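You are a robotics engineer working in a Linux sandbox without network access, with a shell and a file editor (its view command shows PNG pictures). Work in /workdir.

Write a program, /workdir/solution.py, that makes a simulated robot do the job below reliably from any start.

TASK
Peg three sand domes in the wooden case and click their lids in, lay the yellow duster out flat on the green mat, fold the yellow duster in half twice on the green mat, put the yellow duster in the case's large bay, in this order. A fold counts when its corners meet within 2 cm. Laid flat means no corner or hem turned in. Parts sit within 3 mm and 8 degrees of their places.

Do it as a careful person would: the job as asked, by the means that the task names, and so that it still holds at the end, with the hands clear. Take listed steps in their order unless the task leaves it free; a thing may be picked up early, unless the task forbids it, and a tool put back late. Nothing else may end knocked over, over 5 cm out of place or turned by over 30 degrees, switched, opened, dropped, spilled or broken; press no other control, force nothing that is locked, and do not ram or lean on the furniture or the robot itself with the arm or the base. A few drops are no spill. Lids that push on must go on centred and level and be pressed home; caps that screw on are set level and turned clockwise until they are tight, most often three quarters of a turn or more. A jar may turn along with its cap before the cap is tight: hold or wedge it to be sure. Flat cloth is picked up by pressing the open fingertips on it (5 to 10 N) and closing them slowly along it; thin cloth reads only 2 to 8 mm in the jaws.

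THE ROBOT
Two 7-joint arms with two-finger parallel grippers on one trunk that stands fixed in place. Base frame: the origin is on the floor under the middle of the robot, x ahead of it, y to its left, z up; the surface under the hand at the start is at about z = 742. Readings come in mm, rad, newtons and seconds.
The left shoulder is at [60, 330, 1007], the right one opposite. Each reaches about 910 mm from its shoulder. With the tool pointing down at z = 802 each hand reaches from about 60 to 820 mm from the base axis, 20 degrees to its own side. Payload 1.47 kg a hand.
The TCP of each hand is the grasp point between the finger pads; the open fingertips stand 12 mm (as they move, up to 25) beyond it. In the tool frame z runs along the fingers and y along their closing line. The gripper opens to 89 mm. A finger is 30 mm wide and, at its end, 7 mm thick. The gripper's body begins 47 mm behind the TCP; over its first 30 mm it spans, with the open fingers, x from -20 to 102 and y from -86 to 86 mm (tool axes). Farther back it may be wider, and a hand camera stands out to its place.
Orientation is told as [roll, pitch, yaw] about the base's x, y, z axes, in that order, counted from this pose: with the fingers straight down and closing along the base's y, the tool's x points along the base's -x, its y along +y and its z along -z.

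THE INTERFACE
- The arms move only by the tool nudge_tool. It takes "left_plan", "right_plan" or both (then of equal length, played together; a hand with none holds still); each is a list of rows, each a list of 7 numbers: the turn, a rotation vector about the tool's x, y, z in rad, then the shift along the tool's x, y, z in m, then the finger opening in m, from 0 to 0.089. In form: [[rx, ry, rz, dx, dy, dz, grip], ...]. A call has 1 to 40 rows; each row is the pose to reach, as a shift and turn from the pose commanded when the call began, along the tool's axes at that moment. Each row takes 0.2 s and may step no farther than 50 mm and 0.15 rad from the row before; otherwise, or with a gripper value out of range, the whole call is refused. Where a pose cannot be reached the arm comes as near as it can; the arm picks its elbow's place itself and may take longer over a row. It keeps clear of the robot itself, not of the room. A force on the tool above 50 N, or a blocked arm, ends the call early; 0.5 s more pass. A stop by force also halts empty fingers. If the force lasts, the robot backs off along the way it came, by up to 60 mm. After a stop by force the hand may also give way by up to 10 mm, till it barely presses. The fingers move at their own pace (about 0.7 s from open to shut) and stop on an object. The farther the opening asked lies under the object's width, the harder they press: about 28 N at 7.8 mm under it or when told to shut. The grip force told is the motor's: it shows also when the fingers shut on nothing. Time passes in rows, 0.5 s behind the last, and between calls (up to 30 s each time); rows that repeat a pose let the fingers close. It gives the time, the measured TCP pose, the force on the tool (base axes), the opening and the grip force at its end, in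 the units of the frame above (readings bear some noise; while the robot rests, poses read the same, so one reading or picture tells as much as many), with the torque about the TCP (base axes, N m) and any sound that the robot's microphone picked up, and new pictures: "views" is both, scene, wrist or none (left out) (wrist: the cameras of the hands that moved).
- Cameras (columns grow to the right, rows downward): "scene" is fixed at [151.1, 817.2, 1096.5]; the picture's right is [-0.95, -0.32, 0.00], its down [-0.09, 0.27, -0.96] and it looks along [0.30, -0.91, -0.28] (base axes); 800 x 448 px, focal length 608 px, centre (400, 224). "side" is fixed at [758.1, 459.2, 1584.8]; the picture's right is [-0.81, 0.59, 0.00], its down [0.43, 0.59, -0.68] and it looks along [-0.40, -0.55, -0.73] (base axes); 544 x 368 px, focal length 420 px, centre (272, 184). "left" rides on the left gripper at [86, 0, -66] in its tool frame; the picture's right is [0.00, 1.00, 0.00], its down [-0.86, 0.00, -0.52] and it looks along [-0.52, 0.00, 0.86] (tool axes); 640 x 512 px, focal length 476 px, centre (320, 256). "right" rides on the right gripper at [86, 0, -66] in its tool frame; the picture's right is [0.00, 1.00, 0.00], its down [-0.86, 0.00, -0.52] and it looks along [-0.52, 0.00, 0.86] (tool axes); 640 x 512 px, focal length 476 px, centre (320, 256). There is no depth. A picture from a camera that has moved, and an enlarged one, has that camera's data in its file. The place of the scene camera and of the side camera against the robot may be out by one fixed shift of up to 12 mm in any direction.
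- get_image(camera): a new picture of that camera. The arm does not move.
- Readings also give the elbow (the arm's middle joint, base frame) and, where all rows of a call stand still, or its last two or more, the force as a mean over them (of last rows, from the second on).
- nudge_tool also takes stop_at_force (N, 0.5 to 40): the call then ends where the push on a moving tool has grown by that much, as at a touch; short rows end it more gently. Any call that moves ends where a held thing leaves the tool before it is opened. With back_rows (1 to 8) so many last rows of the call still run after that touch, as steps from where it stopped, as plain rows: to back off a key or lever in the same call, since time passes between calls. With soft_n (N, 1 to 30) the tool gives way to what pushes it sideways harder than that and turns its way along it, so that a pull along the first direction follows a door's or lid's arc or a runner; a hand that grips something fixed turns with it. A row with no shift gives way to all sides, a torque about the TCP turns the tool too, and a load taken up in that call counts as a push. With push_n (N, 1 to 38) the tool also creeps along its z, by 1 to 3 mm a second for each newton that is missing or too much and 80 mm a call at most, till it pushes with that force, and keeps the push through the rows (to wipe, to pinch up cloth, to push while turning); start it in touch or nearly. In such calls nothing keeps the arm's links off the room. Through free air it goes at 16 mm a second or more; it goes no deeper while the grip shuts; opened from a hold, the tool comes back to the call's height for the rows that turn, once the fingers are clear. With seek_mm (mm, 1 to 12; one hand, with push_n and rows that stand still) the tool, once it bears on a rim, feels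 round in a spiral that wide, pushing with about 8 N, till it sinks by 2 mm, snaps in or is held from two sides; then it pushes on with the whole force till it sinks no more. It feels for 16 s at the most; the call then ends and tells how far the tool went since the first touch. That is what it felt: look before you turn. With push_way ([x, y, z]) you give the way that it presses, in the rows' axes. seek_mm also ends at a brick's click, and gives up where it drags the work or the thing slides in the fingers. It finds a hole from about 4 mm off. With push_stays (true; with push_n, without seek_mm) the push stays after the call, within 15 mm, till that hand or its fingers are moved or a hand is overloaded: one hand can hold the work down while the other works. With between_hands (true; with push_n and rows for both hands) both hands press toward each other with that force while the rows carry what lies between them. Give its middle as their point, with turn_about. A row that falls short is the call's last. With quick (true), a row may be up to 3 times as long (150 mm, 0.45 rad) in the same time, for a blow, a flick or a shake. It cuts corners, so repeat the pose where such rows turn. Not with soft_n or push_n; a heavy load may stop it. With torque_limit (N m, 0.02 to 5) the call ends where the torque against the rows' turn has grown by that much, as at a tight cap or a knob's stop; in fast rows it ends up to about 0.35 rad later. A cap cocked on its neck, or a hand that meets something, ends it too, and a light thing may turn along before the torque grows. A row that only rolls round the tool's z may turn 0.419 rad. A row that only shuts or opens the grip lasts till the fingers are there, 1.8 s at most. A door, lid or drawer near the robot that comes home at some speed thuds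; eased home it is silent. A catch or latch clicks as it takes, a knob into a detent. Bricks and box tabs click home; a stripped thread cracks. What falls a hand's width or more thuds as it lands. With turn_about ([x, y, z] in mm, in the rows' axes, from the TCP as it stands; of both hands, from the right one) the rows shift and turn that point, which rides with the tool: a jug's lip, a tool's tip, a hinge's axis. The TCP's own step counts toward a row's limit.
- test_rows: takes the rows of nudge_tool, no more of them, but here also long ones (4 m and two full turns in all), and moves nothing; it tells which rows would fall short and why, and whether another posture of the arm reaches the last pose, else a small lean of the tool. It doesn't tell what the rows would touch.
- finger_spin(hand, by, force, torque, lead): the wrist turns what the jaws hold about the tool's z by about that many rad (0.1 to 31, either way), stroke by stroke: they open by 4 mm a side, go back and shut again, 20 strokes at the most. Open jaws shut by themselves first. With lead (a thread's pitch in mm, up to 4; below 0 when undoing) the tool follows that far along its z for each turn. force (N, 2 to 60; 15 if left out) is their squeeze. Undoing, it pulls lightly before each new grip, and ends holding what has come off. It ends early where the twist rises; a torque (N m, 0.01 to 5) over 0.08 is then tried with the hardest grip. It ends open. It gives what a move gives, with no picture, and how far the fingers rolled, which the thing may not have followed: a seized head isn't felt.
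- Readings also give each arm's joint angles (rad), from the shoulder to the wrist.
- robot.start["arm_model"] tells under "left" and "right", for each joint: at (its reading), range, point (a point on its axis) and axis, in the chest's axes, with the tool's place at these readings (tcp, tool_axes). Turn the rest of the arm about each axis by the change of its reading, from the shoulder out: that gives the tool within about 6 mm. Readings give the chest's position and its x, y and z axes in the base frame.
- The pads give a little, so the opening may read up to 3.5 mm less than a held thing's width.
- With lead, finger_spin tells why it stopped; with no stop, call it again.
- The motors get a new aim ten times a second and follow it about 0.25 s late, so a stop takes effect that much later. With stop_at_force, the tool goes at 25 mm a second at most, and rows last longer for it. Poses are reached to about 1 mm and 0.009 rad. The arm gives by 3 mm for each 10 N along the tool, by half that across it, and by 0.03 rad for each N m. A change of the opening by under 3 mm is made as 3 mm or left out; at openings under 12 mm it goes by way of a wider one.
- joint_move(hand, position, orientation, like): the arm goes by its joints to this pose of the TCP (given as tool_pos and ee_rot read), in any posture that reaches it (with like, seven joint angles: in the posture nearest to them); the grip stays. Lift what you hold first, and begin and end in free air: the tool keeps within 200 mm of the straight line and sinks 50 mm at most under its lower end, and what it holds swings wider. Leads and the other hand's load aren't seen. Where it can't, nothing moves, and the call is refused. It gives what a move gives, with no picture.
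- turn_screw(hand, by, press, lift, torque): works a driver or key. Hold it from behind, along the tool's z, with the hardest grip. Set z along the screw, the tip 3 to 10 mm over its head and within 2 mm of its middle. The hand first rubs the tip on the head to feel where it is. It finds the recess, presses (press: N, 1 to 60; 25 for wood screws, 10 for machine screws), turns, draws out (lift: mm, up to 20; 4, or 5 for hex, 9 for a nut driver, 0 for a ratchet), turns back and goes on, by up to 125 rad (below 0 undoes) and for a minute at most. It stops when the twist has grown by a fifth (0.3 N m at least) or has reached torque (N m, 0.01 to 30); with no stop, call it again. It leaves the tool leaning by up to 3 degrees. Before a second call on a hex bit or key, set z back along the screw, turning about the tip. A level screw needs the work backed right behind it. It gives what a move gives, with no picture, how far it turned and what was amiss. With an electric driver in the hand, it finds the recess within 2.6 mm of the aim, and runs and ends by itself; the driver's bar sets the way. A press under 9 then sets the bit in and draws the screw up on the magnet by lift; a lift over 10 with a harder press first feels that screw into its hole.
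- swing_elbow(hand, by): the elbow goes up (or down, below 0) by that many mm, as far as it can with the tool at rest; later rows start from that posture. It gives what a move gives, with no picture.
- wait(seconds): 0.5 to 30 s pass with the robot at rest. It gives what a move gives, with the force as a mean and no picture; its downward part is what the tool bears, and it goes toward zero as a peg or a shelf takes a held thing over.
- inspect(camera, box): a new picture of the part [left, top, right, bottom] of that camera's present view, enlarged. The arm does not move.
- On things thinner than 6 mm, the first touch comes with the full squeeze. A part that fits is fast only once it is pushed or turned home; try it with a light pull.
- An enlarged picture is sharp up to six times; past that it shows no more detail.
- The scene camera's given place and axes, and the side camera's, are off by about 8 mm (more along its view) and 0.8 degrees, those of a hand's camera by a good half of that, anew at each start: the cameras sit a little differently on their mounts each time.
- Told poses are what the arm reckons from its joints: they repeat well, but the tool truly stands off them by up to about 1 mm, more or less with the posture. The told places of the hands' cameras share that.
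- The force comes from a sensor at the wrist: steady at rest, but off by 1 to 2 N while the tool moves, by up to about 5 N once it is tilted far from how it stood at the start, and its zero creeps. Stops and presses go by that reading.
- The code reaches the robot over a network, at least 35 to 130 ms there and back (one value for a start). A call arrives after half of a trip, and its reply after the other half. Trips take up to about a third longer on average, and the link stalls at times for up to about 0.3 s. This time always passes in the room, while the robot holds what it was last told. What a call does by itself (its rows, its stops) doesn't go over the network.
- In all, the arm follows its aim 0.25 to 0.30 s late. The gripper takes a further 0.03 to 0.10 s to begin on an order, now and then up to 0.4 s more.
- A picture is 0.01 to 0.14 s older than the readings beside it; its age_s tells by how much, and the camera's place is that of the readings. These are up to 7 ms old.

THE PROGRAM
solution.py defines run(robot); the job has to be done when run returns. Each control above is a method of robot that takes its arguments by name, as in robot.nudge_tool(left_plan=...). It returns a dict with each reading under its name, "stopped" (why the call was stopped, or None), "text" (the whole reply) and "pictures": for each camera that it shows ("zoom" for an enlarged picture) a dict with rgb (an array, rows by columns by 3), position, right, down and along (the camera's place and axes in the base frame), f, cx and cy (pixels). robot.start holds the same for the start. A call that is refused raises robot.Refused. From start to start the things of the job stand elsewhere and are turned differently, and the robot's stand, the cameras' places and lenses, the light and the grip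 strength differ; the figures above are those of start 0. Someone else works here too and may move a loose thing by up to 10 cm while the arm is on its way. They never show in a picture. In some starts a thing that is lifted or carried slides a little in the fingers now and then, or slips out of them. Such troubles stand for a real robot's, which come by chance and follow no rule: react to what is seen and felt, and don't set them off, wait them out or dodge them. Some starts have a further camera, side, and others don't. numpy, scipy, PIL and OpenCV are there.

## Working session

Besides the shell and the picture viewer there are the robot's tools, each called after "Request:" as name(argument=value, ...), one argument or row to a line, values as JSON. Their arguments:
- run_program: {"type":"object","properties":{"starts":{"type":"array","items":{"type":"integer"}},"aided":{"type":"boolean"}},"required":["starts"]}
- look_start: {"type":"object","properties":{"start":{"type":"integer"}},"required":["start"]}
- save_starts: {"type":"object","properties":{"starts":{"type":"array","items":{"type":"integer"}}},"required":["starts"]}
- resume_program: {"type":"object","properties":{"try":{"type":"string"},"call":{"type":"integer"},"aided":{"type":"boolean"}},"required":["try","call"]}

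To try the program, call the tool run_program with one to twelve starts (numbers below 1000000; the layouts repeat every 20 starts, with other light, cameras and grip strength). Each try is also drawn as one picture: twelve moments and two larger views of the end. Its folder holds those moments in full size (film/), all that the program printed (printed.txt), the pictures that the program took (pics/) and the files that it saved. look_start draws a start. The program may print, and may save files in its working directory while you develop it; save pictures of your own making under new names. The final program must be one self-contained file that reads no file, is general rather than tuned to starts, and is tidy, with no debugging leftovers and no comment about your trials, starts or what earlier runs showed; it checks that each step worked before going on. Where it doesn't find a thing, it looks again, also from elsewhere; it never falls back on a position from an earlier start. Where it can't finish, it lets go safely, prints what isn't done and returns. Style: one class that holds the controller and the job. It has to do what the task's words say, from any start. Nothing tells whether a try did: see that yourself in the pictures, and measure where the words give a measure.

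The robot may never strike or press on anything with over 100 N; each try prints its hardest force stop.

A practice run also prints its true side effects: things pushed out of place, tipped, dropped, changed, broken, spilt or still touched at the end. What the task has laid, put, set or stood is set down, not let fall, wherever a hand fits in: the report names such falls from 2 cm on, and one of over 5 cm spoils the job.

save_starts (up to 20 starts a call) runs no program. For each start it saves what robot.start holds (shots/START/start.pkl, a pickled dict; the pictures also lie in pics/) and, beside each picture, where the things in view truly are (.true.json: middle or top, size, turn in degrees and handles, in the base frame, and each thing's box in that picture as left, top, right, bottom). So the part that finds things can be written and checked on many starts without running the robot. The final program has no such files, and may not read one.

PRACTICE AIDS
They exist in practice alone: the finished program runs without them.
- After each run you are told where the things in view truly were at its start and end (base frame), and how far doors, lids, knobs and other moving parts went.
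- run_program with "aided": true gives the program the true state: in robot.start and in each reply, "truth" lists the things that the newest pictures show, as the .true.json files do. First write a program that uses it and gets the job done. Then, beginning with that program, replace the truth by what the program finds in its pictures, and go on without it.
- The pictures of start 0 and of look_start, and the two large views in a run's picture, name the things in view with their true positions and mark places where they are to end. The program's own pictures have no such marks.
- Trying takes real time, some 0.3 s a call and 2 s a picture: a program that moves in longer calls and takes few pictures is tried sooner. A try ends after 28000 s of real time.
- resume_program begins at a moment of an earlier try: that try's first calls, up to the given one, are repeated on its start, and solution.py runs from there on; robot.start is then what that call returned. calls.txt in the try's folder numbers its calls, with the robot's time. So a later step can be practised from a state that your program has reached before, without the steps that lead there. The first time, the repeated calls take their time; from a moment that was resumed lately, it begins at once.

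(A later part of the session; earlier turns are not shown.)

```bash
cd /workdir; cat src/e_cloth.py
```

```text
    # ------------------------------------------------------------------ the duster: looking and pinching

    def rest_pose(self, hand):
        side = 1 if hand == 'left' else -1
        place = np.array([480.0, self.case[1] + 290 if side > 0 else max(self.wall + 230, self.case[1] - 400), 1040.0])
        return place, np.array([self.easy_yaw(hand, place), 0, 0]), 89

    def find_duster(self, name='top'):
        """Looks down on the mat beside the case, and again from elsewhere until the whole duster shows."""
        over = np.array([self.near_x + 180, self.case[1] - 305])
        for attempt in range(5):
            pose = self.view_pose('right', at(over, TABLE), 560, -1.5 * np.pi)
            self.travel({'left': self.rest_pose('left'), 'right': (*pose, 89)}, 860)
            for h in HANDS:
                self.tidy_arm(h)
            self.open_wide('right')
            shape = self.duster_shape(self.picture('right', name))
            self.cloth_truth()  #dbg
            if shape is not None and shape.cut is None:
                return shape
            self.log('look again', None if shape is None else shape.cut)  #dbg
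            aim = shape.cut if shape is not None else self.case[:2] + [100 * attempt - 100, -100]
            over = over + unit(aim - over) * 90
        raise Trouble('the duster is not to be seen whole')

    @staticmethod
    def spot(xy, ridge, inward, opening=40, play=0.0, neat=False, deeper=None, most=np.inf):
        """A place to pinch: the way its ridge will run (give or take play) and the way into the cloth. In a neat
        pinch the inner finger stays put, and the ridge is spread out afterwards. The spot moves by deeper for each
        mm more of opening; a pinch thicker than most has caught a second layer."""
        return SimpleNamespace(xy=xy, ridge=ridge, inward=inward, opening=opening, play=play, neat=neat, most=most,
                               deeper=inward / 2 if deeper is None else deeper, shut=xy + neat * inward * opening / 2)

    def pinch_poses(self, hand, spot):
        """The ways in which a hand can stand on a spot with its fingers' faces along the spot's ridge."""
        found, easy = [], self.easy_yaw(hand, spot.xy)
        floor = min(self.ground(spot.xy, 0), CASE_FLOOR)
        tips = UP * tip_length(spot.opening)
        fingers = tips + [[x, s * (spot.opening / 2 + y), z] for x in (-16, 16) for s in (-1, 1) for y, z in ((8, 0), (20, -25))]
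        for half_turn, off in itertools.product((0, 1, -1), (0, 0.25, -0.25, 0.5, -0.5, 0.8, -0.8, 1.2, -1.2, 1.57)):
            if abs(off) <= spot.play:
                yaw = easy + wrap(spot.ridge - easy, np.pi) + half_turn * np.pi + off
                pose = self.best_pose(hand, at(spot.xy, floor), yaw, leans=np.outer(np.arange(-12, 16) * -0.05, heading(yaw)))
                pose.cost = 2 * pose.cost + abs(off) + 0.15 * abs(yaw - easy)
                axes = axes_of(pose.attitude)
                pose.place = pose.place + axes @ (FINGERTIP - tips)
                outer = pose.place + fingers @ axes.T
                if pose.lack < 6 and (self.ground(outer[:, :2], 6) <= np.maximum(outer[:, 2], floor)).all():
                    found.append(pose)
        return sorted(found, key=lambda pose: pose.cost)[:5]

    def hover(self, openings, ways, clear=45):
        """Brings the hands over the first poses of their ways, ready to follow them."""
        self.travel({h: (*self.free_pose(h, way[0].place + UP * clear, way[0].attitude), openings[h]) for h, way in ways.items()}, 850)
        for h, way in ways.items():
            self.mind_elbow(h, [(pose.place, pose.attitude) for pose in way] + [(way[-1].place + UP * 60, way[-1].attitude)])

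    def press(self, hands, force):
        """Lowers fingertips that stand just over the cloth until they press on it."""
        for _ in range(3):
            self.shift(hands, 0, push_n=force, hold=3)
            hands = [h for h in hands if self.read(h, 'wrist_force')[2] < 0.65 * force]
            if not hands:
                return

    def work_fingers(self, openings, drifts, force):
        """Slowly opens or shuts fingertips that press on the cloth, while each hand moves by its drift. The fingers
        grow longer as they shut, so the hands make up for that."""
        steps = int(max(abs(opening - self.grip[h]) for h, opening in openings.items()) // 6.5) + 1
        ways = {}
        for h, opening in openings.items():
            first, along = self.grip[h], axes_of(self.attitude[h])[:, 2] * (1 if opening > self.grip[h] else 0.7)
            ways[h] = [(self.place[h] + drifts[h] * (w - first) / (opening - first) + along * (tip_length(first) - tip_length(w)), None, w)
                       for w in np.maximum(np.linspace(first, opening, steps + 1)[1:], 12)]
        self.play(ways, hold=1, push_n=force)

    def gather(self, poses, openings, drifts, force=7):
        """Presses the open fingertips down at these poses, shuts them slowly and lifts them a little. Meanwhile each
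        hand moves by its drift times the way of a finger."""
        hands = list(poses)
        self.play({h: [(pose.place + UP * 25, pose.attitude, openings[h]), (pose.place + UP * 5, None, None)]
                   for h, pose in poses.items()}, step=25)
        self.press(hands, force)
        self.say('press', hands)  #dbg
        self.work_fingers(dict.fromkeys(hands, 12), {h: drifts[h] * (openings[h] - 12) / 2 for h in hands}, force)
        self.say('worked', hands)  #dbg
        stalled = hands
        for drift, opening in ((5, 7), (0, 0), (0, 0)):
            self.play({h: [(self.place[h] + UP * 3 + drifts[h] * drift, None, opening), (None, None, None), (None, None, 0)] for h in stalled})
            self.say('shut', stalled)  #dbg
            stalled = [h for h in stalled if self.read(h, 'finger_force') < 14 and self.read(h, 'width') > 5]
            if not stalled:
                break
        self.lift(hands, 25)
        self.say('lifted', hands)  #dbg

    def pinch(self, spots, ways, clear=45, tries=4):
        """Pinches up a ridge of cloth at each spot. A hand that misses tries again with a larger bite, and one that
        has caught two layers with a smaller one."""
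        hands, places = list(spots), {h: ways[h][0].place for h in spots}
        self.hover({h: spots[h].opening for h in hands}, ways, clear)
        for h, spot in spots.items():
            spot.outer = -np.sign(axes_of(ways[h][0].attitude)[:2, 1] @ spot.inward)
        for attempt in range(tries):
            self.gather({h: SimpleNamespace(place=places[h], attitude=ways[h][0].attitude) for h in hands},
                        {h: spots[h].opening for h in hands}, {h: -self.outward(h, spots[h]) * spots[h].neat for h in hands})
            widths = {h: self.read(h, 'width') for h in hands}
            hands = [h for h in hands if widths[h] < 1.8 or (widths[h] > spots[h].most and attempt < 2)]
            if not hands:
                return
            self.log('MISS', hands, widths)  #dbg
            held = {h: spots[h] for h in (hands if attempt < tries - 1 else spots) if self.holds(h)}
            if held:
                self.shift(held, -UP * 24, step=13)
                self.spread(held)
            for h in hands:
                bite = -8 if widths[h] >= 1.8 else 8 if spots[h].opening >= 40 else 5
                spots[h].opening, places[h] = spots[h].opening + bite, places[h] + at(spots[h].deeper * bite, 0)
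        self.lift(list(spots), 45)
        raise Trouble('a pinch missed')

    def outward(self, hand, spot):
        """The level way from the inner finger to the outer one."""
        return at(unit(axes_of(self.attitude[hand])[:2, 1]), 0) * spot.outer

    def lift(self, hands, by):
        """Raises the hands, also where something slips from them on the way."""
        ways = {h: [(*self.free_pose(h, self.place[h] + UP * by, self.attitude[h]), None)] if by > 30
                else [(self.place[h] + UP * by, None, None)] for h in hands}
        for _ in range(3):
            try:
                return self.play(ways, step=15)
            except Trouble as trouble:
                if 'left the tool' not in str(trouble):
                    raise

    def holds(self, hand):
        return self.grip[hand] < 5 and self.read(hand, 'width') > 0.6

    def spread(self, spots, sweep=0):
        """Undoes pinches: the fingers press and open, in a neat pinch the outer one alone, and move outward by sweep."""
        self.press(spots, 4)
        openings = {h: spot.opening + 8 for h, spot in spots.items()}
        self.work_fingers(openings, {h: self.outward(h, spot) * (spot.neat * openings[h] / 2 + sweep) for h, spot in spots.items()}, 4)
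        self.say('spread', spots)  #dbg

    def canted(self, hand, tip, outward):
        """A pose with the fingertips at tip, and the outer one a little lower than the inner where the arm allows."""
        yaw, lean = self.attitude[hand][0], self.attitude[hand][1:]
        leans = np.outer(np.arange(-15, 16) * 0.05, heading(yaw)) - 0.02 * outward[:2]
        pose = self.best_pose(hand, tip, yaw, leans[norm(leans - lean).argmin()], leans)
        return pose if pose.lack < 10 else self.best_pose(hand, tip, yaw, lean)

    def release(self, spots, onward=None):
        """Lets go of cloth that lies. Either the ridges are tipped over by that much in the way of the drag, or the
        hands land inward, so that the loose corners trail under the outer fingers, and these spread the ridges out."""
        if onward is None:
            sweep, out = 14, {h: self.outward(h, spot) for h, spot in spots.items()}
            self.carry_cloth({h: [self.canted(h, at(self.fingertip(h) - out[h] * sweep, TABLE + 5), out[h])] for h in spots}, step=7)
            self.true_corners('landed')  #dbg
            self.spread(spots, sweep)
        else:
            self.shift(spots, -UP * 10, step=7)
            self.play({h: [(None, None, 20), (self.place[h] + UP * 6, None, None),
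                           (*self.free_pose(h, self.place[h] + at(onward, 9), self.attitude[h]), None)] for h in spots}, step=14)
        self.lift(list(spots), 45)

    def let_go(self):
        """Lays whatever cloth the hands still hold on the mat, opens them and lifts them clear."""
        for _ in range(4):
            try:
                if self.read('right', 'elbow')[1] < self.wall + 145:
                    self.shift(['right'], np.array([50.0, 30, 5]), step=20)
                holding = [h for h in HANDS if self.holds(h)]
                if len(holding) == 1 and self.fingertip(holding[0])[2] > TABLE + 120:
                    other = HANDS[holding[0] == 'left']
                    self.travel({other: self.rest_pose(other)}, 860)
                    above = at([self.near_x + 170, self.left_y - 130], self.fingertip(holding[0])[2])
                    self.carry_cloth({holding[0]: [self.best_pose(holding[0], above, self.attitude[holding[0]][0])]}, step=35)
                if holding:
                    tips = {h: self.fingertip(h) for h in holding}
                    self.carry_cloth({h: [self.best_pose(h, at(tip, self.ground(tip[:2], 25) + 20), self.attitude[h][0], self.attitude[h][1:])]
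                                      for h, tip in tips.items()}, step=35)
                    self.shift(holding, 0, grip=30, hold=1)
                for h in HANDS:
                    if self.fingertip(h)[2] < TABLE + 80:
                        self.lift([h], 60)
                return
            except Trouble as trouble:
                self.log('TROUBLE again', trouble)  #dbg
        self.shift(HANDS, UP * 20, grip=30, hold=1)

    # ------------------------------------------------------------------ the duster: laying

    def lay_by_one(self, spot):
        """Hangs the duster from one spot and drags it out on the mat, so that a corner trails on the left.
        Gives the place where the hand let go, or None if the spot is out of reach."""
        start, end = np.array([self.near_x + 50, self.left_y - 15]), np.array([self.near_x + 290, self.left_y - 360])
        best = None
        for pose in self.pinch_poses('right', spot):
            yaw = pose.attitude[0]
            turn = np.clip(self.easy_yaw('right', end) - yaw, -1, 1)
            way = [self.best_pose('right', tip, yaw + turn * s) for s, tip in
                   ((0.2, at(spot.xy, TABLE + 230)), (1, at(start, TABLE + 455)),
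                    (1, at((start + end) / 2, TABLE + 230)), (1, at(end, TABLE + 18)))]
            cost = pose.cost + sum(p.cost for p in way) / 4
            if max(p.lack for p in way) < 15 and (best is None or cost < best[0]):
                best = cost, pose, way
        if best is None:
            return None
        _, pose, way = best
        self.pinch({'right': spot}, {'right': [pose] + way}, clear=90)
        self.play({'right': [(p.place, p.attitude, None) for p in way[:2]]}, hold=2)
        self.play({'right': [(p.place, p.attitude, None) for p in way[2:]]}, step=38)
        self.say('laid', ['right'])  #dbg
        self.release({'right': spot}, unit(end - start) * 22)
        return end

    @staticmethod
    def lay(end, drag, length, longest, tip=None, from_left=False):
        """A two-handed lay: where it ends, whether it is dragged away from the robot (1) or towards it (-1), the
        length that hangs below the hands, the most that may lie between them, and how far the pinches are tipped over."""
        return SimpleNamespace(end=np.array(end), drag=np.array([drag, 0.0]), length=length, longest=longest, tip=tip, from_left=from_left)

    @staticmethod
    def stations(held, lay, span):
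        """The stations from the pinch up to where the cloth hangs, and from there down to where it lies and up again."""
        middle, angle = (held['left'] + held['right']) / 2, bearing(held['left'] - held['right'])
        turn = wrap(np.pi / 2 - angle)
        end = lay.end - [0, span / 2 * lay.from_left]
        hang = end - lay.drag * (lay.length + 30)
        up = [(middle + (hang - middle) * onward ** 2, angle + turn * onward, TABLE + 25 + lay.length * rise, turn * onward)
              for onward, rise in ((0.25, 0.34), (0.5, 0.68), (0.75, 1), (1, 1))]
        down = [(hang + (end - hang) * s, angle + turn, TABLE + height, turn) for s, height in
                ((0, lay.length + 22), (0.33, lay.length * 0.7), (0.66, lay.length * 0.36), (0.9, 30), (1, 13 if lay.tip else 20))]
        return up, down + [(end + lay.drag * (lay.tip or 0), angle + turn, TABLE + 70, turn)]

    def pair_way(self, hand, yaw, stations, span):
        """A hand's poses at stations (middle, direction from right to left, height, turn from the pinch)."""
        return [self.best_pose(hand, at(middle + SIGN[hand] * heading(angle) * span / 2, z), yaw + turn) for middle, angle, z, turn in stations]

    def plan_pair(self, spots, lay=None):
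        """Chooses how two hands stand on their spots so that both can follow the whole lay; None if they cannot."""
< truncated lines 244-281 >
...S)  #dbg
            span = max(slack, norm(self.fingertip('left') - self.fingertip('right')) - 8)
        down = self.stations(held, lay, span)[1]
        self.mind_elbow('right', [(pose.place, pose.attitude) for pose in self.pair_way('right', yaws['right'], down, span)])
        follow(down[:1], hold=2)
        if self.mode['film']: self.picture('left', 'hang'); self.picture('right', 'hang'); self.cloth_truth()  #dbg
        follow(down[1:-1], step=32)
        self.say('laid', HANDS)  #dbg
        self.release(spots, lay.tip and lay.drag * lay.tip)

    def both_ways(self, a, b):
        """Two places as (left hand's, right hand's), the likelier order first."""
        middle = (a.point + b.point) / 2
        across = perp(sum(unit(middle - self.shoulder[h][:2]) for h in HANDS))
        return [(a, b), (b, a)][::1 if (a.point - b.point) @ across > 0 else -1]

    # ------------------------------------------------------------------ the duster: unfolding

    def tip_near(self, shape, index):
        """The outline's tip at this index, or a blunt one made there."""
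        point = shape.line[index]
        near = [t for t in shape.tips if norm(t.point - point) < 22]
        if not near:
            near = [SimpleNamespace(index=index, point=point, real=0.0, blunt=10.0, inward=unit(shape.centre - point))]
            shape.tips += near
        return min(near, key=lambda t: norm(t.point - point))

    def plan_ends(self, shape, head):
        """A lay by the corner that trailed behind one hand and by the duster's other end."""
        first = self.tip_near(shape, np.argmax(norm(shape.line - head)))
        last = self.tip_near(shape, np.argmax(norm(shape.line - first.point)))
        for left, right in self.both_ways(first, last):
            across = unit(left.point - right.point)
            spots = {h: self.spot(t.point + unit(t.inward + s * across) * 28, bearing(across), s * across, play=1.57)
                     for h, t, s in (('left', left, -1), ('right', right, 1))}
            plan = self.plan_pair(spots, self.lay([self.near_x + 25, self.left_y - 20], -1, 0.92 * SIDE, 1.35 * SIDE, 22, True))
            if plan:
                plan.likely = [(np.array([1, 0]), 1.0)] + [
                    (unit([-0.3, s]), 0.8 if t is first else 0.35) for t, s in ((left, 1), (right, -1))]
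                return plan
        return None

    def plan_hem(self, shape, likely, over):
        """A lay by two neighbouring corners. The outline's tips may be where a fold meets a hem; likely tells in
        which ways the last lay has put true corners outermost, and how surely."""
        openness = np.clip((shape.area / DUSTER.prod() - 0.5) / 0.3, 0.25, 0.8)
        known = [(self.tip_near(shape, np.argmax(shape.line @ way)), value) for way, value in likely]
        for tip in shape.tips:
            tip.trust = max([openness * tip.real] + [value + 0.3 * tip.real for t, value in known if t is tip])
        found = []
        for a, b in itertools.permutations(shape.tips, 2):
            between = np.roll(shape.line, -a.index, 0)[:(b.index - a.index) % len(shape.line)]
            chord = norm(b.point - a.point)
            if 0.6 * SIDE < chord < 1.12 * SIDE and 2 * len(between) < 1.4 * chord:
                bow = abs(cross(between - a.point, unit(b.point - a.point))).max()
                found.append((a.trust + b.trust - bow / 80 - max(abs(chord - 0.97 * SIDE) - 20, 0) / 100, a, b))
        for score, a, b in sorted(found, key=lambda f: -f[0]):
            self.log('hem', np.round(a.point), np.round(b.point), round(score, 2), round(a.real, 1), round(b.real, 1))  #dbg
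            inward = perp(unit(b.point - a.point))
            plans = [self.plan_drag(left, right, inward, over, 3.2 if openness < 0.3 else np.inf) for left, right in self.both_ways(a, b) if score > 0.7]
            if any(plans):
                return min(filter(None, plans), key=lambda plan: plan.cost + 0.5 * plan.lay.drag[0])
        return None

    def plan_drag(self, left, right, inward, over, most):
        """A lay with the hem ahead, and with the same face up unless the duster is to be turned over."""
        across = unit(left.point - right.point)
        onward = np.sign(cross(across, inward)) * (-1 if over else 1)
        spots = {'left': self.corner_spot(left, -across, inward, most), 'right': self.corner_spot(right, across, inward, most)}
        x = self.near_x + 15 + 30 * over if onward < 0 else max(self.near_x - 25, self.mat[0] + 20) + SIDE + 15 - 30 * over
        plan = self.plan_pair(spots, self.lay([x, self.left_y - SIDE / 2 - 22], onward, SIDE - 15, SIDE - 20, 50 if over else None))
        if plan:
            plan.likely = [(unit([-onward, s]), 0.7) for s in (0.8, -0.8)] + [
                (unit([onward, s]), min(0.4, 0.4 * tip.trust)) for tip, s in ((left, 1), (right, -1))]
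        return plan

    def corner_spot(self, tip, along, inward, most):
        if tip.real > 0.5:
            return self.spot(tip.corner + along * 30 + inward * 15, bearing(inward), along, 40, 0.5, True, along / 2 + 0.7 * inward, most)
        into = unit(2 * tip.inward + inward + along)
        return self.spot(tip.point + into * 32, bearing(perp(into)), into, play=1.2, neat=True)

    def single_spots(self, shape, anywhere):
        """Spots to hang the duster from: the outline's far tips, unless anywhere will do, then any part of its rim."""
        for tip in sorted(shape.tips, key=lambda t: -norm(t.point - shape.centre) * self.random.uniform(0.6, 1)) * (not anywhere):
            yield self.spot(tip.point + tip.inward * 26, bearing(tip.inward), tip.inward, play=1.57)
        for point in self.random.permutation(shape.line[::15]):
            inward = unit(shape.centre - point)
            yield self.spot(point + inward * 26, bearing(inward), inward, play=1.57)

    def pull_hem(self, square, way):
        """Presses two fingertips on the corners of the far hem (way 1) or the near one (-1), and draws them outward
        and apart. Tells whether they were in reach."""
        k = int(np.argmax((square.corners + np.roll(square.corners, -1, 0))[:, 0] * way))
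        corners = np.roll(square.corners, -k, 0)
        inward = perp(unit(corners[1] - corners[0]))
        ends = [SimpleNamespace(point=p, blunt=b) for p, b in zip(corners[:2], np.roll(square.blunt, -k))]
        left, right = self.both_ways(*ends)[0]
        across = unit(left.point - right.point)
        spots = {h: self.spot(end.point + unit(inward - s * across) * (17 + end.blunt), bearing(inward), inward, 0, play=0.8)
                 for h, end, s in (('left', left, 1), ('right', right, -1))}
        plan = self.plan_pair(spots)
        if plan is None:
            return False
        room = corners[:2, 0].min() - self.near_x + 5 if way < 0 else self.near_x + 410 - corners[:2, 0].max()
        onward = -inward * np.clip(room, 0, 75)
        apart = across * (max(square.sides[k - 2] - square.sides[k], 0) + left.blunt + right.blunt + 8) / 2
        for h, s in zip(HANDS, (1, -1)):
            attitude = plan.ways[h][0].attitude
            plan.ways[h].append(self.best_pose(h, at(spots[h].xy + onward + s * apart, TABLE), attitude[0], attitude[1:],
                                               np.outer(np.arange(-15, 16) * 0.05, heading(attitude[0]))))
        self.hover(dict.fromkeys(HANDS, 0), plan.ways)
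        self.play({h: [(start.place + UP * 5, start.attitude, None)] for h, (start, _) in plan.ways.items()}, step=22)
        self.press(HANDS, 4)
        self.say('press', HANDS)  #dbg
        self.play({h: [(self.place[h] + end.place - start.place, end.attitude, None)] for h, (start, end) in plan.ways.items()},
                  step=12, hold=1, push_n=4)
        self.say('pulled', HANDS)  #dbg
        self.lift(HANDS, 45)
        return True

    def short_lines(self, square):
        """Lines across the duster: where they leave its outline, the length that they lack, and whether they run along
        the weave. Those that lack the most come first."""
        a, b, c, d = square.corners
        shares = np.linspace(0.045, 0.955, 5)[:, None]
        longer = square.sides[::2].max() > square.sides[1::2].max()
        lines = [(a, c, norm(c - a) + 3, False), (b, d, norm(d - b) + 3, False)]
        for (p, q, r, s), length in zip(((a, b, d, c), (b, c, a, d)), DUSTER[::1 if longer else -1]):
            lines += [(u, v, length, True) for u, v in zip(p + shares * (q - p), r + shares * (s - r))]
        found = []
        for u, v, length, straight in lines:
            near = square.line[abs(cross(square.line - u, unit(v - u))) < 5]
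            if len(near) > 1:
                ends = near[[(near @ (v - u)).argmin(), (near @ (v - u)).argmax()]]
                found.append((ends, length - norm(ends[1] - ends[0]), straight))
        self.log('lacks', [round(f[1]) for f in found])  #dbg
        return sorted((line for line in found if line[1] > 8), key=lambda line: -line[1])

    def plan_strokes(self, ends, hold, start, beyond):
        """The hands' poses near both ends of a line: where they hold the duster down, and from where to where they
        stroke it outward. None if there is no room for them."""
        ends = min((dict(zip(HANDS, ends[::way])) for way in (1, -1)), key=lambda e: sum(norm(e[h] - self.shoulder[h][:2]) ** 4 for h in HANDS))
        points, yaws, self.end = {}, {}, dict.fromkeys(HANDS, 0)
        for h, other in (HANDS, HANDS[::-1]):
            out, easy = unit(ends[h] - ends[other]), self.easy_yaw(h, ends[h])
            clear = [xy for xy in ends[h] + np.linspace(-20, beyond, 12)[:, None] * out if self.ground(xy, 24) == TABLE and xy[0] > self.mat[0] + 10]
            if not clear:
                return None
            places = ends[h] - hold * out, ends[h] - start * out, clear[-1]
            points[h] = np.array([at(xy, TABLE) for xy in places] + [at(places[0], TABLE + 80), at(places[2], TABLE + 40)])
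            yaws[h] = easy + wrap(bearing(perp(out)) - easy, np.pi)
        try:
            return {h: way[:3] for h, way in self.stance(points, yaws).items()}
        except Trouble:
            return None

    def stroke(self, ways, pressed):
        """Each hand in turn strokes outward while the other holds the duster down. Across the weave, where cloth
        gives, the fingertips only brush it and then pat it."""
        self.hover(dict.fromkeys(HANDS, 0), ways)
        for h, other in (HANDS, HANDS[::-1]):
            start, end = ways[h][1:]
            self.play({g: [(pose.place + UP * z, None, None) for z in (35, 6)] for g, pose in ((h, start), (other, ways[other][0]))}, step=25)
            self.press(HANDS, 3)
            self.press([other], 8)
            self.say('held', HANDS)  #dbg
            if pressed:
                self.shift([h], end.place - start.place, step=10, hold=1, push_n=3)
            else:
                self.shift([h], UP * 3)
                self.shift([h], end.place - start.place, step=12)
                self.press([h], 3)
            self.say('stroked', HANDS)  #dbg
            self.lift(HANDS, 30)

    def brush(self, square):
        """Strokes outward over both ends of the duster's shortest line, to open what is turned in on top there.
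        Tells whether there was such a line."""
        for ends, lack, straight in self.short_lines(square):
            start = np.clip(lack + 25, 45, 75)
            ways = self.plan_strokes(ends, max(start, 60), start, min(lack + 8, 50) if straight else min(lack - 8, 40))
            if ways:
                self.log('line', np.round(ends).tolist(), round(lack), straight)  #dbg
                self.stroke(ways, straight)
                return True
        return False

    @staticmethod
    def flaw(square):
        """By how many mm the outline falls short of that of a flat rectangle."""
        if square is None:
            return np.inf
        return max(square.wavy, square.blunt.max() - 2, abs(square.sides[:2] - square.sides[2:]).max() / 2, square.skew / 5,
                   DUSTER.sum() + 4 - square.sides.sum() / 2)

    def flatten(self):
        """Works the duster open by turns of hanging and dragging it, then smooths it; gives its outline. What stays
        turned in is underneath, and comes on top when the duster is turned over."""
        head, likely, chores, before = None, [], [], np.inf
        hangs = closed_lays = open_lays = 0
        for turn in range(self.mode['rounds']):
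            try:
                shape = self.find_duster()
                square = self.square_of(shape)
                flaw = self.flaw(square)
                self.log('ROUND after %.0f' % flaw, 'area', round(shape.area), square and ('sides', np.round(square.sides).tolist(), 'wavy', round(square.wavy), 'blunt', np.round(square.blunt).tolist(), 'skew', round(square.skew)))  #dbg
                if flaw < 7 + min(open_lays + 2 * (not chores), 4):
                    if square.centre[0] < self.near_x + 205 or not self.pull_hem(square, -1):
                        return square
                    self.log('DO nearer')  #dbg
                    continue
                if chores[:1] == ['again'] and flaw > before - 3:
                    chores = [chore for chore in chores if chore != 'again']
                done, before = False, flaw
                while chores and flaw < 65 and not done:
                    chore = chores.pop(0)
                    done = self.brush(square) if chore in ('stroke', 'again') else (chore > 0 or flaw < 25) and self.pull_hem(square, chore)
                if done:
                    self.log('DO', chore)  #dbg
                    continue
                closed_lays = 0 if shape.area > 0.7 * DUSTER.prod() else closed_lays
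                open_lays = open_lays + 1 if flaw < 45 else 0
                if head is not None:
                    plan, slack = self.plan_ends(shape, head), 25
                else:
                    plan, slack = self.plan_hem(shape, likely, open_lays % 3 == self.mode['over']) if closed_lays < 2 else None, 4
                self.log('DO', 'one' if plan is None else 'hem%+d' % plan.lay.drag[0] + ' over' * bool(plan.lay.tip) if head is None else 'ends')  #dbg
                hem, head, likely, chores = head is None, None, [], []
                if plan:
                    closed_lays += hem
                    self.lay_by_two(plan, slack)
                    likely, strokes = plan.likely, ['stroke', 'again', 'again']
                    chores = strokes + [1, -1] if plan.lay.tip else [1] + strokes + [-1] if plan.lay.drag[0] < 0 else []
                else:
                    hangs, closed_lays = hangs + 1, 0
                    head = next((end for end in map(self.lay_by_one, self.single_spots(shape, hangs % 2 == 0)) if end is not None), None)
            except Trouble as trouble:
                self.log('TROUBLE', trouble)  #dbg
                self.let_go()
        raise Trouble('the duster does not come flat')
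```

```bash
cd /workdir; for s in 82 83 98; do echo == $s; awk '/FOLDED fold1/{f=1} f{print} /TROUBLE!/{if(f) exit}' runs/045_start$s/log.txt | cut -c1-260 | grep -v "^ *$" | tail -32; done
```

```text
== 82
 270.0 FOLDED fold1 [330. 156.] over [[8.0, -1.0], [-0.0, -4.0]] wavy 6 blunt [6.0, 7.0, 4.0, 4.0] skew 11 rucks 0
 270.0 GAPS fold1 [[-156, -7, 2], [-165, -19, 1], [162, 11, 1], [160, 15, 3]] near [15.0, 15.0, 5.0, 5.0] max 328
 270.0 PIC p20_zfold1_right
 270.0 PIC p21_zfold1_right
 270.0 stance cost 0.00 gap 69 [[-6.36, 0.1, -0.4], [-2.9, -0.05, 0.45]]
 270.0 stance cost 0.00 gap 56 [[-5.57, 0.05, -0.65], [-3.69, -0.1, 0.7]]
 270.0 stance cost 0.02 gap 44 [[-4.79, 0.05, -0.85], [-4.47, -0.1, 0.8]]
 270.0 stance cost 0.01 gap 51 [[-3.84, 0.1, -0.9], [-5.41, -0.1, 0.8]]
 270.0 stance cost 0.03 gap 50 [[-3.84, 0.15, -0.85], [-5.41, 0.0, 0.8]]
 270.0 stance cost 0.03 gap 51 [[-3.84, 0.2, -0.9], [-5.41, 0.0, 0.8]]
 274.1 astride left [-6.79 -0.07  0.04] 0
 279.1 corner left 21 68 [ 411. -115.] [ 409. -114.]
 282.6 press l [413.1, -124.1, 762.9] o[-6.79, -0.06, 0.03] F[-6.2, 4.8, 18.0] w64.0 ff10.2
 285.2 worked l [419.5, -129.7, 767.7] o[-6.79, -0.06, 0.03] F[-6.1, 6.1, 17.4] w12.2 ff1.8
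 286.6 shut l [422.5, -130.7, 767.4] o[-6.79, -0.06, 0.03] F[-2.8, 3.0, 11.5] w3.1 ff23.1
 287.6 short left 7.0 0.011 []
 287.6 lifted l [421.9, -128.8, 785.7] o[-6.79, -0.07, 0.04] F[0.3, 0.3, -0.2] w3.1 ff23.1
 287.6   TRUE pinched [[416, -126, 25], [416, -128, 17], [733, -94, 1], [731, -91, 3]]
 287.6 astride right [-2.27 -0.05 -0.06] 0
 287.6 way [-6.79  0.2  -0.2 ] 33
 291.4 PIC p24_astride_right
 291.4 corner right 21 68 [ 427. -272.] [ 415. -270.]
 294.5 press r [421.2, -265.1, 762.5] o[-2.27, -0.05, -0.06] F[-2.4, -3.2, 14.7] w69.3 ff1.9
 296.8 STOPPED stopped in row 9 (right hand): the force on the tool passed its limit at 50 N (the readings are from after the stop); the commanded pose is now the measured one []
 296.8 TROUBLE! stopped in row 9 (right hand): the force on the tool passed its limit at 50 N (the readings are from after the stop); the commanded pose is now the measured one
== 83
 229.9 FOLDED fold1 [312. 165.] over [[5.0, -5.0], [1.0, -1.0]] wavy 5 blunt [1.0, 2.0, 4.0, 3.0] skew 15 rucks 0
 229.9 GAPS fold1 [[149, 12, 9], [-151, -12, 5], [-150, -10, 1], [151, 10, 7]] near [3.0, 5.0, 5.0, 3.0] max 303
 229.9 PIC p19_zfold1_right
 229.9 PIC p20_zfold1_right
 229.9 stance cost 0.00 gap 80 [[-6.35, 0.1, -0.4], [-2.9, -0.05, 0.45]]
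 229.9 stance cost 0.01 gap 67 [[-5.57, 0.05, -0.65], [-3.68, -0.1, 0.7]]
 229.9 stance cost 0.02 gap 55 [[-4.78, 0.05, -0.85], [-4.47, -0.1, 0.8]]
 229.9 stance cost 0.01 gap 62 [[-3.84, 0.1, -0.9], [-5.41, -0.1, 0.8]]
 229.9 stance cost 0.01 gap 62 [[-3.84, 0.1, -0.9], [-5.41, -0.1, 0.8]]
 229.9 stance cost 0.01 gap 62 [[-3.84, 0.1, -0.9], [-5.41, -0.1, 0.8]]
 234.0 astride left [-6.81 -0.07  0.04] 0
 238.3 corner left 21 68 [ 398. -117.] [ 399. -117.]
 241.8 press l [403.2, -125.6, 762.2] o[-6.81, -0.06, 0.04] F[-3.3, 4.6, 17.1] w66.7 ff5.5
 244.5 worked l [411.0, -130.6, 767.9] o[-6.81, -0.06, 0.04] F[-4.7, 7.3, 17.0] w12.0 ff3.0
 245.9 shut l [413.0, -132.0, 767.6] o[-6.81, -0.07, 0.03] F[-1.3, 2.4, 9.7] w3.6 ff24.6
 247.0 lifted l [412.3, -131.2, 787.4] o[-6.81, -0.07, 0.03] F[0.2, -0.5, 0.4] w3.6 ff24.0
 247.0   TRUE pinched [[697, -93, 10], [409, -129, 34], [403, -127, 21], [699, -95, 7]]
 247.0 astride right [-2.27 -0.05 -0.06] 0
 247.0 way [-6.81  0.15 -0.15] 31
 250.6 PIC p23_astride_right
 250.6 corner right 21 68 [ 413. -283.] [ 408. -278.]
 254.1 press r [414.8, -273.3, 762.1] o[-2.27, -0.05, -0.06] F[-5.6, -2.9, 19.2] w66.0 ff6.2
 256.6 STOPPED stopped in row 10 (right hand): the force on the tool passed its limit at 50 N (the readings are from after the stop); the commanded pose is now the measured one []
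 256.6 TROUBLE! stopped in row 10 (right hand): the force on the tool passed its limit at 50 N (the readings are from after the stop); the commanded pose is now the measured one
== 98
 349.8 FOLDED fold1 [312. 165.] over [[4.0, -2.0], [-1.0, -2.0]] wavy 5 blunt [1.0, 2.0, 4.0, 6.0] skew 6 rucks 0
 349.8 GAPS fold1 [[152, 7, 4], [-152, -10, 5], [-150, -8, 6], [148, 10, 5]] near [5.0, 3.0, 3.0, 5.0] max 304
 349.8 PIC p23_zfold1_right
 349.8 PIC p24_zfold1_right
 349.8 stance cost 0.03 gap 73 [[-6.38, 0.1, -0.3], [-2.93, -0.05, 0.45]]
 349.8 stance cost 0.00 gap 67 [[-5.6, 0.1, -0.7], [-3.71, -0.1, 0.7]]
 349.8 stance cost 0.02 gap 54 [[-4.81, 0.1, -0.9], [-4.5, -0.05, 0.75]]
 349.8 stance cost 0.02 gap 60 [[-3.87, 0.1, -0.9], [-5.44, -0.05, 0.75]]
 349.8 stance cost 0.04 gap 60 [[-3.87, 0.1, -0.9], [-5.44, 0.05, 0.75]]
 349.8 stance cost 0.05 gap 61 [[-3.87, 0.15, -0.95], [-5.44, 0.05, 0.75]]
 349.8 elbow right -4 [13. 35.]
 353.8    joints off [0.06, -0.01, -0.09, -0.0, 0.03, -0.01, -0.01]
 356.1 astride left [-6.69 -0.07  0.03] 0
 359.9 short left 56.5 0.03 ['left hand out of reach, approached as far as the arm can: row 16 (row 16: the arm would meet the oth']
 359.9 TROUBLE! a hand fell short of its aim
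```

```bash
cd /workdir; awk '/def take_corners/,/def second_fold/' src_044/e_fold.py | grep -v '#dbg'; grep -n "short left\|short right" runs/045_*/log.txt | cut -c1-230 | awk '$5>20' ; tail -4 runs/045_start82/calls.txt | cut -c1-200; grep -n "29[0-9]\.[0-9]" runs/045_start82/calls.txt | cut -c1-250
```

```text
    def take_corners(self, hem, grips, legs, turn=0.0):
        """Squeezes all layers of a hem's corners up between the fingers, one hand after the other, standing so that
        they can follow these legs and turn outward by so much."""
        self.travel({'right': self.rest_pose('right')}, 860)
        for h in HANDS:
            corner, into = hem.corners[h], unit(hem.inward - SIGN[h] * hem.across)
            for depth, opening in grips:
                pose = self.astride(h, corner, into, depth, opening, -SIGN[h] * turn / 2)
                if h == 'right':
                    self.make_way(pose)
                self.hover({h: opening}, {h: [pose] + [leg[h][-1] for leg in legs]}, 35)
                seen = self.corner_of(self.outline_seen(h, 'astride'), corner, -hem.inward, SIGN[h] * hem.across, (40, 40))
                if seen is not None:
                    pose.place, corner = pose.place + at(seen - corner, 0), seen
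                self.gather({h: pose}, {h: opening}, {h: at(into, 0) * 0.35})
                if self.holds(h):
                    break
            else:
                raise Trouble('a corner was missed')

    def make_way(self, pose):
        """Leans the left hand about its fingertips until the right one has room at this pose."""
        tip, away = self.fingertip('left'), unit(self.fingertip('left') - pose.place)[:2]
        for lean in np.arange(0, 0.8, 0.1):
            leant = self.best_pose('left', tip, self.attitude['left'][0], -away * lean, flat=False)
            if self.arms_gap(leant, pose) > 30:
                break
        self.carry_cloth({'left': [leant]})

    def set_free(self, hem, stroke):
        """Opens the hands, draws them outward over the corners by stroke, and lifts them."""
        self.play({h: [(self.place[h] + UP * 13 * abs(axes_of(self.attitude[h])[2, 1]), None, 26)] for h in HANDS}, hold=3)
        ways = {h: [self.place[h] + at((SIGN[h] * hem.across - 0.25 * hem.inward) * stroke, z) for z in (0, 45)] for h in HANDS}
        for k, step in enumerate((12, 25)):
            self.play({h: [(*self.free_pose(h, ways[h][k], self.attitude[h]), None)] for h in HANDS}, step=step)

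    def smooth(self, hem, side, floor, hand, path, name='smoothed'):
        """Takes the shut fingertips outward over the corners on this side of a hem, along a path given as (how far from
        the corner, how high), and presses them down."""
        corner, into = hem.corners[side], unit(hem.inward - SIGN[side] * hem.across)
        other = HANDS[hand == 'left']
        self.end, easy = {hand: 0}, self.easy_yaw(hand, corner)
        points = np.array([at(corner + into * u, floor + z) for u, z in path])
        attitude = self.leanings(hand, points[[0, -1]], easy + wrap(bearing(perp(into)) - easy, np.pi), 0.0)[0][0]
        way = [self.pose_at(hand, point, attitude) for point in points]
        if self.fingertip(other)[2] < TABLE + 200:
            self.travel({other: self.rest_pose(other)}, 860)
        self.hover({hand: 0}, {hand: way}, 30)
        self.play({hand: [(pose.place, pose.attitude, None) for pose in way]}, step=14)
        self.press([hand], 5)
        self.lift([hand], 60)

    def second_fold(self, square):
runs/045_start80/log.txt:285: 558.8 short right 26.3 0.057 []
runs/045_start89/log.txt:175: 367.2 short left 54.2 0.015 ['left hand out of reach, approached as far as the arm can: row 17 (row 17: the arm would meet the oth']
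runs/045_start89/log.txt:267: 565.8 short left 31.0 0.056 []
runs/045_start91/log.txt:252: 545.4 short left 606.5 2.338 ['left hand out of reach, approached as far as the arm can: row 1 (row 1: the arm would meet the other']
runs/045_start91/log.txt:253: 545.4 short right 183.7 1.918 ['left hand out of reach, approached as far as the arm can: row 1 (row 1: the arm would meet the other']
runs/045_start95/log.txt:400: 745.9 short left 54.8 0.026 ['left hand out of reach, approached as far as the arm can: row 16 (row 16: the arm would meet the oth']
runs/045_start98/log.txt:178: 359.9 short left 56.5 0.03 ['left hand out of reach, approached as far as the arm can: row 16 (row 16: the arm would meet the oth']
runs/045_start98/log.txt:300: 586.9 short left 55.7 0.017 ['left hand out of reach, approached as far as the arm can: row 17 (row 17: the arm would meet the oth']
453 824.0 s nudge_tool
454 827.2 s nudge_tool
455 828.4 s nudge_tool
456 830.4 s nudge_tool
161:161 291.4 s nudge_tool
162:162 291.6 s get_image
163:163 292.9 s nudge_tool
164:164 294.5 s nudge_tool
165:165 296.8 s nudge_tool
166:166 297.6 s nudge_tool
167:167 299.0 s nudge_tool
```

```bash
cd /workdir; cat src/z_debug.py | cut -c1-220; ls runs/045_start82/ runs/045_start82/pics | head -80 | tr '\n' ' '
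```

```text
    def log(self, *a, **k):
        print('%6.1f' % self.reply["t"], *a, flush=True, **k)
    def notes(self):
        return [l[:100] for l in self.reply['text'].split('\n') if not l.startswith(('hardest', 'left_', 'right_', 'chest', 't:', 'truth', 'stops so', 'hardest', 'left joints', 'right joints', 'stopped in'))]
    def say(self, tag, hands):
        self.log(tag, ' | '.join('%s %s o%s F%s w%s ff%s' % (h[0], self.read(h, 'tool_pos').tolist(), np.round(self.attitude[h], 2).tolist(), self.read(h, 'wrist_force').tolist(), self.read(h, 'width'), self.read(h, 'fin
    def watch(self):
        r = self.reply
        if r['t'] > self.mode.get('limit', 1e9): raise KeyError('time limit')
        with open('track.txt', 'a') as f:
            f.write(json.dumps({k: (np.asarray(v).tolist() if k != 'text' else [l for l in v.split('\n') if not l.startswith(('left_', 'right_', 'chest', 't:', 'truth'))]) for k, v in r.items() if k not in ('pictures', '
        if r['stopped'] and 'as much as was asked' not in r['stopped']: self.log('STOPPED', r['stopped'], self.notes())
    def keep(self, pic, name):
        self.shots += 1
        name = 'p%02d_%s' % (self.shots, name)
        Image.fromarray(np.asarray(pic['rgb'])).save(name + '.png')
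        d = {k: np.asarray(v).tolist() for k, v in pic.items() if k not in ('rgb', 'soft')}; d['truth'] = self.truth; d['t'] = self.reply['t']
        if name.endswith('_right'): self.log('PIC', name)
        json.dump(d, open(name + '.json', 'w'))
    def thing(self, name):
        found = [t for t in self.truth or [] if t['name'] == name]
        return found[0] if found else None
    def cloth_truth(self):
        d = self.thing('yellow duster')
        if d:
            c = np.array(d['own_corners'])
            self.log('  TRUE corners', np.round(c).astype(int).tolist(), 'open', d['lies_open'], 'top', d['top_z'], 'dist', [int(norm(c[i] - c[j])) for i, j in ((0, 1), (1, 2), (2, 3), (3, 0), (0, 2), (1, 3))])


    def tell(self, tag, part):
        near = [t for t in self.truth or [] if t['name'].endswith(part.solid.kind)]
        t = min(near, key=lambda t: norm(t['centre'] - part.centre)) if near else None
        self.log(tag, part.solid.kind, np.round(part.centre, 1), 'tilt %.1f az %.2f match %.2f score %.0f' % (np.degrees(part.tilt), bearing(part.axis), part.match, part.score), 'true %s %s' % (t['centre'], t['tilt']) if

    def show(self, name):
        shape = self.find_duster(name); q = self.square_of(shape)
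        self.log('SHAPE', name, 'area', round(shape.area), q and ('sides', np.round(q.sides).tolist(), 'wavy', round(q.wavy), 'blunt', np.round(q.blunt).tolist(), 'skew', round(q.skew)))
        return q

    def setup(self, name):
        s = self.STATES[name]
        self.mounts = dict(zip(HANDS, np.array(s['cal']).reshape(2, 6)))
        self.mat, self.near_x, self.case = np.array(s['mat']), s['near'], np.array(s['case'])
        self.wall, self.left_y = self.mat[1] - 30, self.case[1] - 170

    def peek(self, aim, half, name, camera='scene'):
        if not hasattr(self, 'fixed'):
            self.fixed = {k: np.array(v) for k, v in self.robot.get_image(camera=camera)['pictures'][camera].items() if k in ('position', 'right', 'down', 'along', 'f', 'cx', 'cy')}
        c = project(self.fixed, aim); size = np.array([1.5, 1]) * half * self.fixed['f'] / norm(aim - self.fixed['position'])
        c = np.clip(c, size, np.array([800, 448]) - size)
        told = self.robot.inspect(camera=camera, box=[int(v) for v in (*(c - size), *(c + size))])['pictures']['zoom']
        self.shots += 1
        Image.fromarray(np.asarray(told['rgb'])).save('p%02d_%s.png' % (self.shots, name))

    def true_corners(self, tag, name=None):
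        self.picture('right', name)
        if name: self.picture('left', name)
        c = np.array(self.thing('yellow duster')['own_corners'])
        self.log('  TRUE', tag, np.round(c - UP * TABLE).astype(int).tolist())
        return c

    def gaps(self, tag):
        d = self.thing('yellow duster')
        if d:
            c = np.array(d['own_corners']); dist = norm(c[:, None] - c)
            self.log('GAPS', tag, np.round(c - [*c[:, :2].mean(0), TABLE]).astype(int).tolist(), 'near', np.round(np.sort(dist, 1)[:, 1]).tolist(), 'max %.0f' % dist.max())

    def fold_test(self, square, stage=0):
        if stage < 1:
            self.first_fold(square)
            square = self.show('fold1'); self.gaps('fold1')
        if stage < 2:
            self.second_fold(square)
        elif stage < 3:
            self.smooth(self.hem_of(square, np.array([1.0, 0])), 'left', TABLE)
        square = self.show('fold2'); self.gaps('fold2')
        self.zoom('right', at(square.centre, TABLE), 110, 'zoom2')
        if self.mode['one']:
            self.stow_by_one(square)
        else:
            self.slide(square, np.array([self.near_x + 90, self.left_y - 85]))
            square = self.show('slid'); self.gaps('slid')
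            self.stow(square)
        self.travel({'left': (*self.view_pose('left', at(self.case[:2] + [37, 0], TABLE), 400, -1.5 * np.pi), 89), 'right': self.rest_pose('right')}, 860)
        self.picture('left', 'bay'); self.gaps('bay')

    def brief(self, s):
        return s and 'cost %.2f gap %.0f %s' % (s.cost, s.gap, [np.round(a, 2).tolist() for a in s.attitudes.values()])
runs/045_start82/: calls.txt film film.png log.txt p01_A_left.json p01_A_left.png p02_A_right.json p02_A_right.png p03_B_left.json p03_B_left.png p04_B_right.json p04_B_right.png p05_C_left.json p05_C_left.png p06_C_right.json p06_C_right.png p07_C_left.json p07_C_left.png p08_C_right.json p08_C_right.png p09_over_left.json p09_over_left.png p10_top_right.json p10_top_right.png p11_top_right.json p11_top_right.png p12_top_right.json p12_top_right.png p13_top_right.json p13_top_right.png p14_top_right.json p14_top_right.png p15_top_right.json p15_top_right.png p16_top_right.json p16_top_right.png p17_corner_left.json p17_corner_left.png p18_corner_right.json p18_corner_right.png p19_fold1_right.json p19_fold1_right.png p20_zfold1_right.json p20_zfold1_right.png p21_zfold1_right.json p21_zfold1_right.png p22_astride_left.json p22_astride_left.png p23_pinched_left.json p23_pinched_left.png p24_astride_right.json p24_astride_right.png p25_top_right.json p25_top_right.png p26_top_right.json p26_top_right.png p27_top_right.json p27_top_right.png p28_top_right.json p28_top_right.png p29_top_right.json p29_top_right.png p30_corner_left.json p30_corner_left.png p31_corner_right.json p31_corner_right.png p32_fold1_right.json p32_fold1_right.png p33_zfold1_right.json p33_zfold1_right.png p34_zfold1_right.json p34_zfold1_right.png p35_astride_left.json p35_astride_left.png p36_pinched_left.json p36_pinched_left.png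 p37_astride_right.json p37_astride_right.png p38_top_right.json 
```

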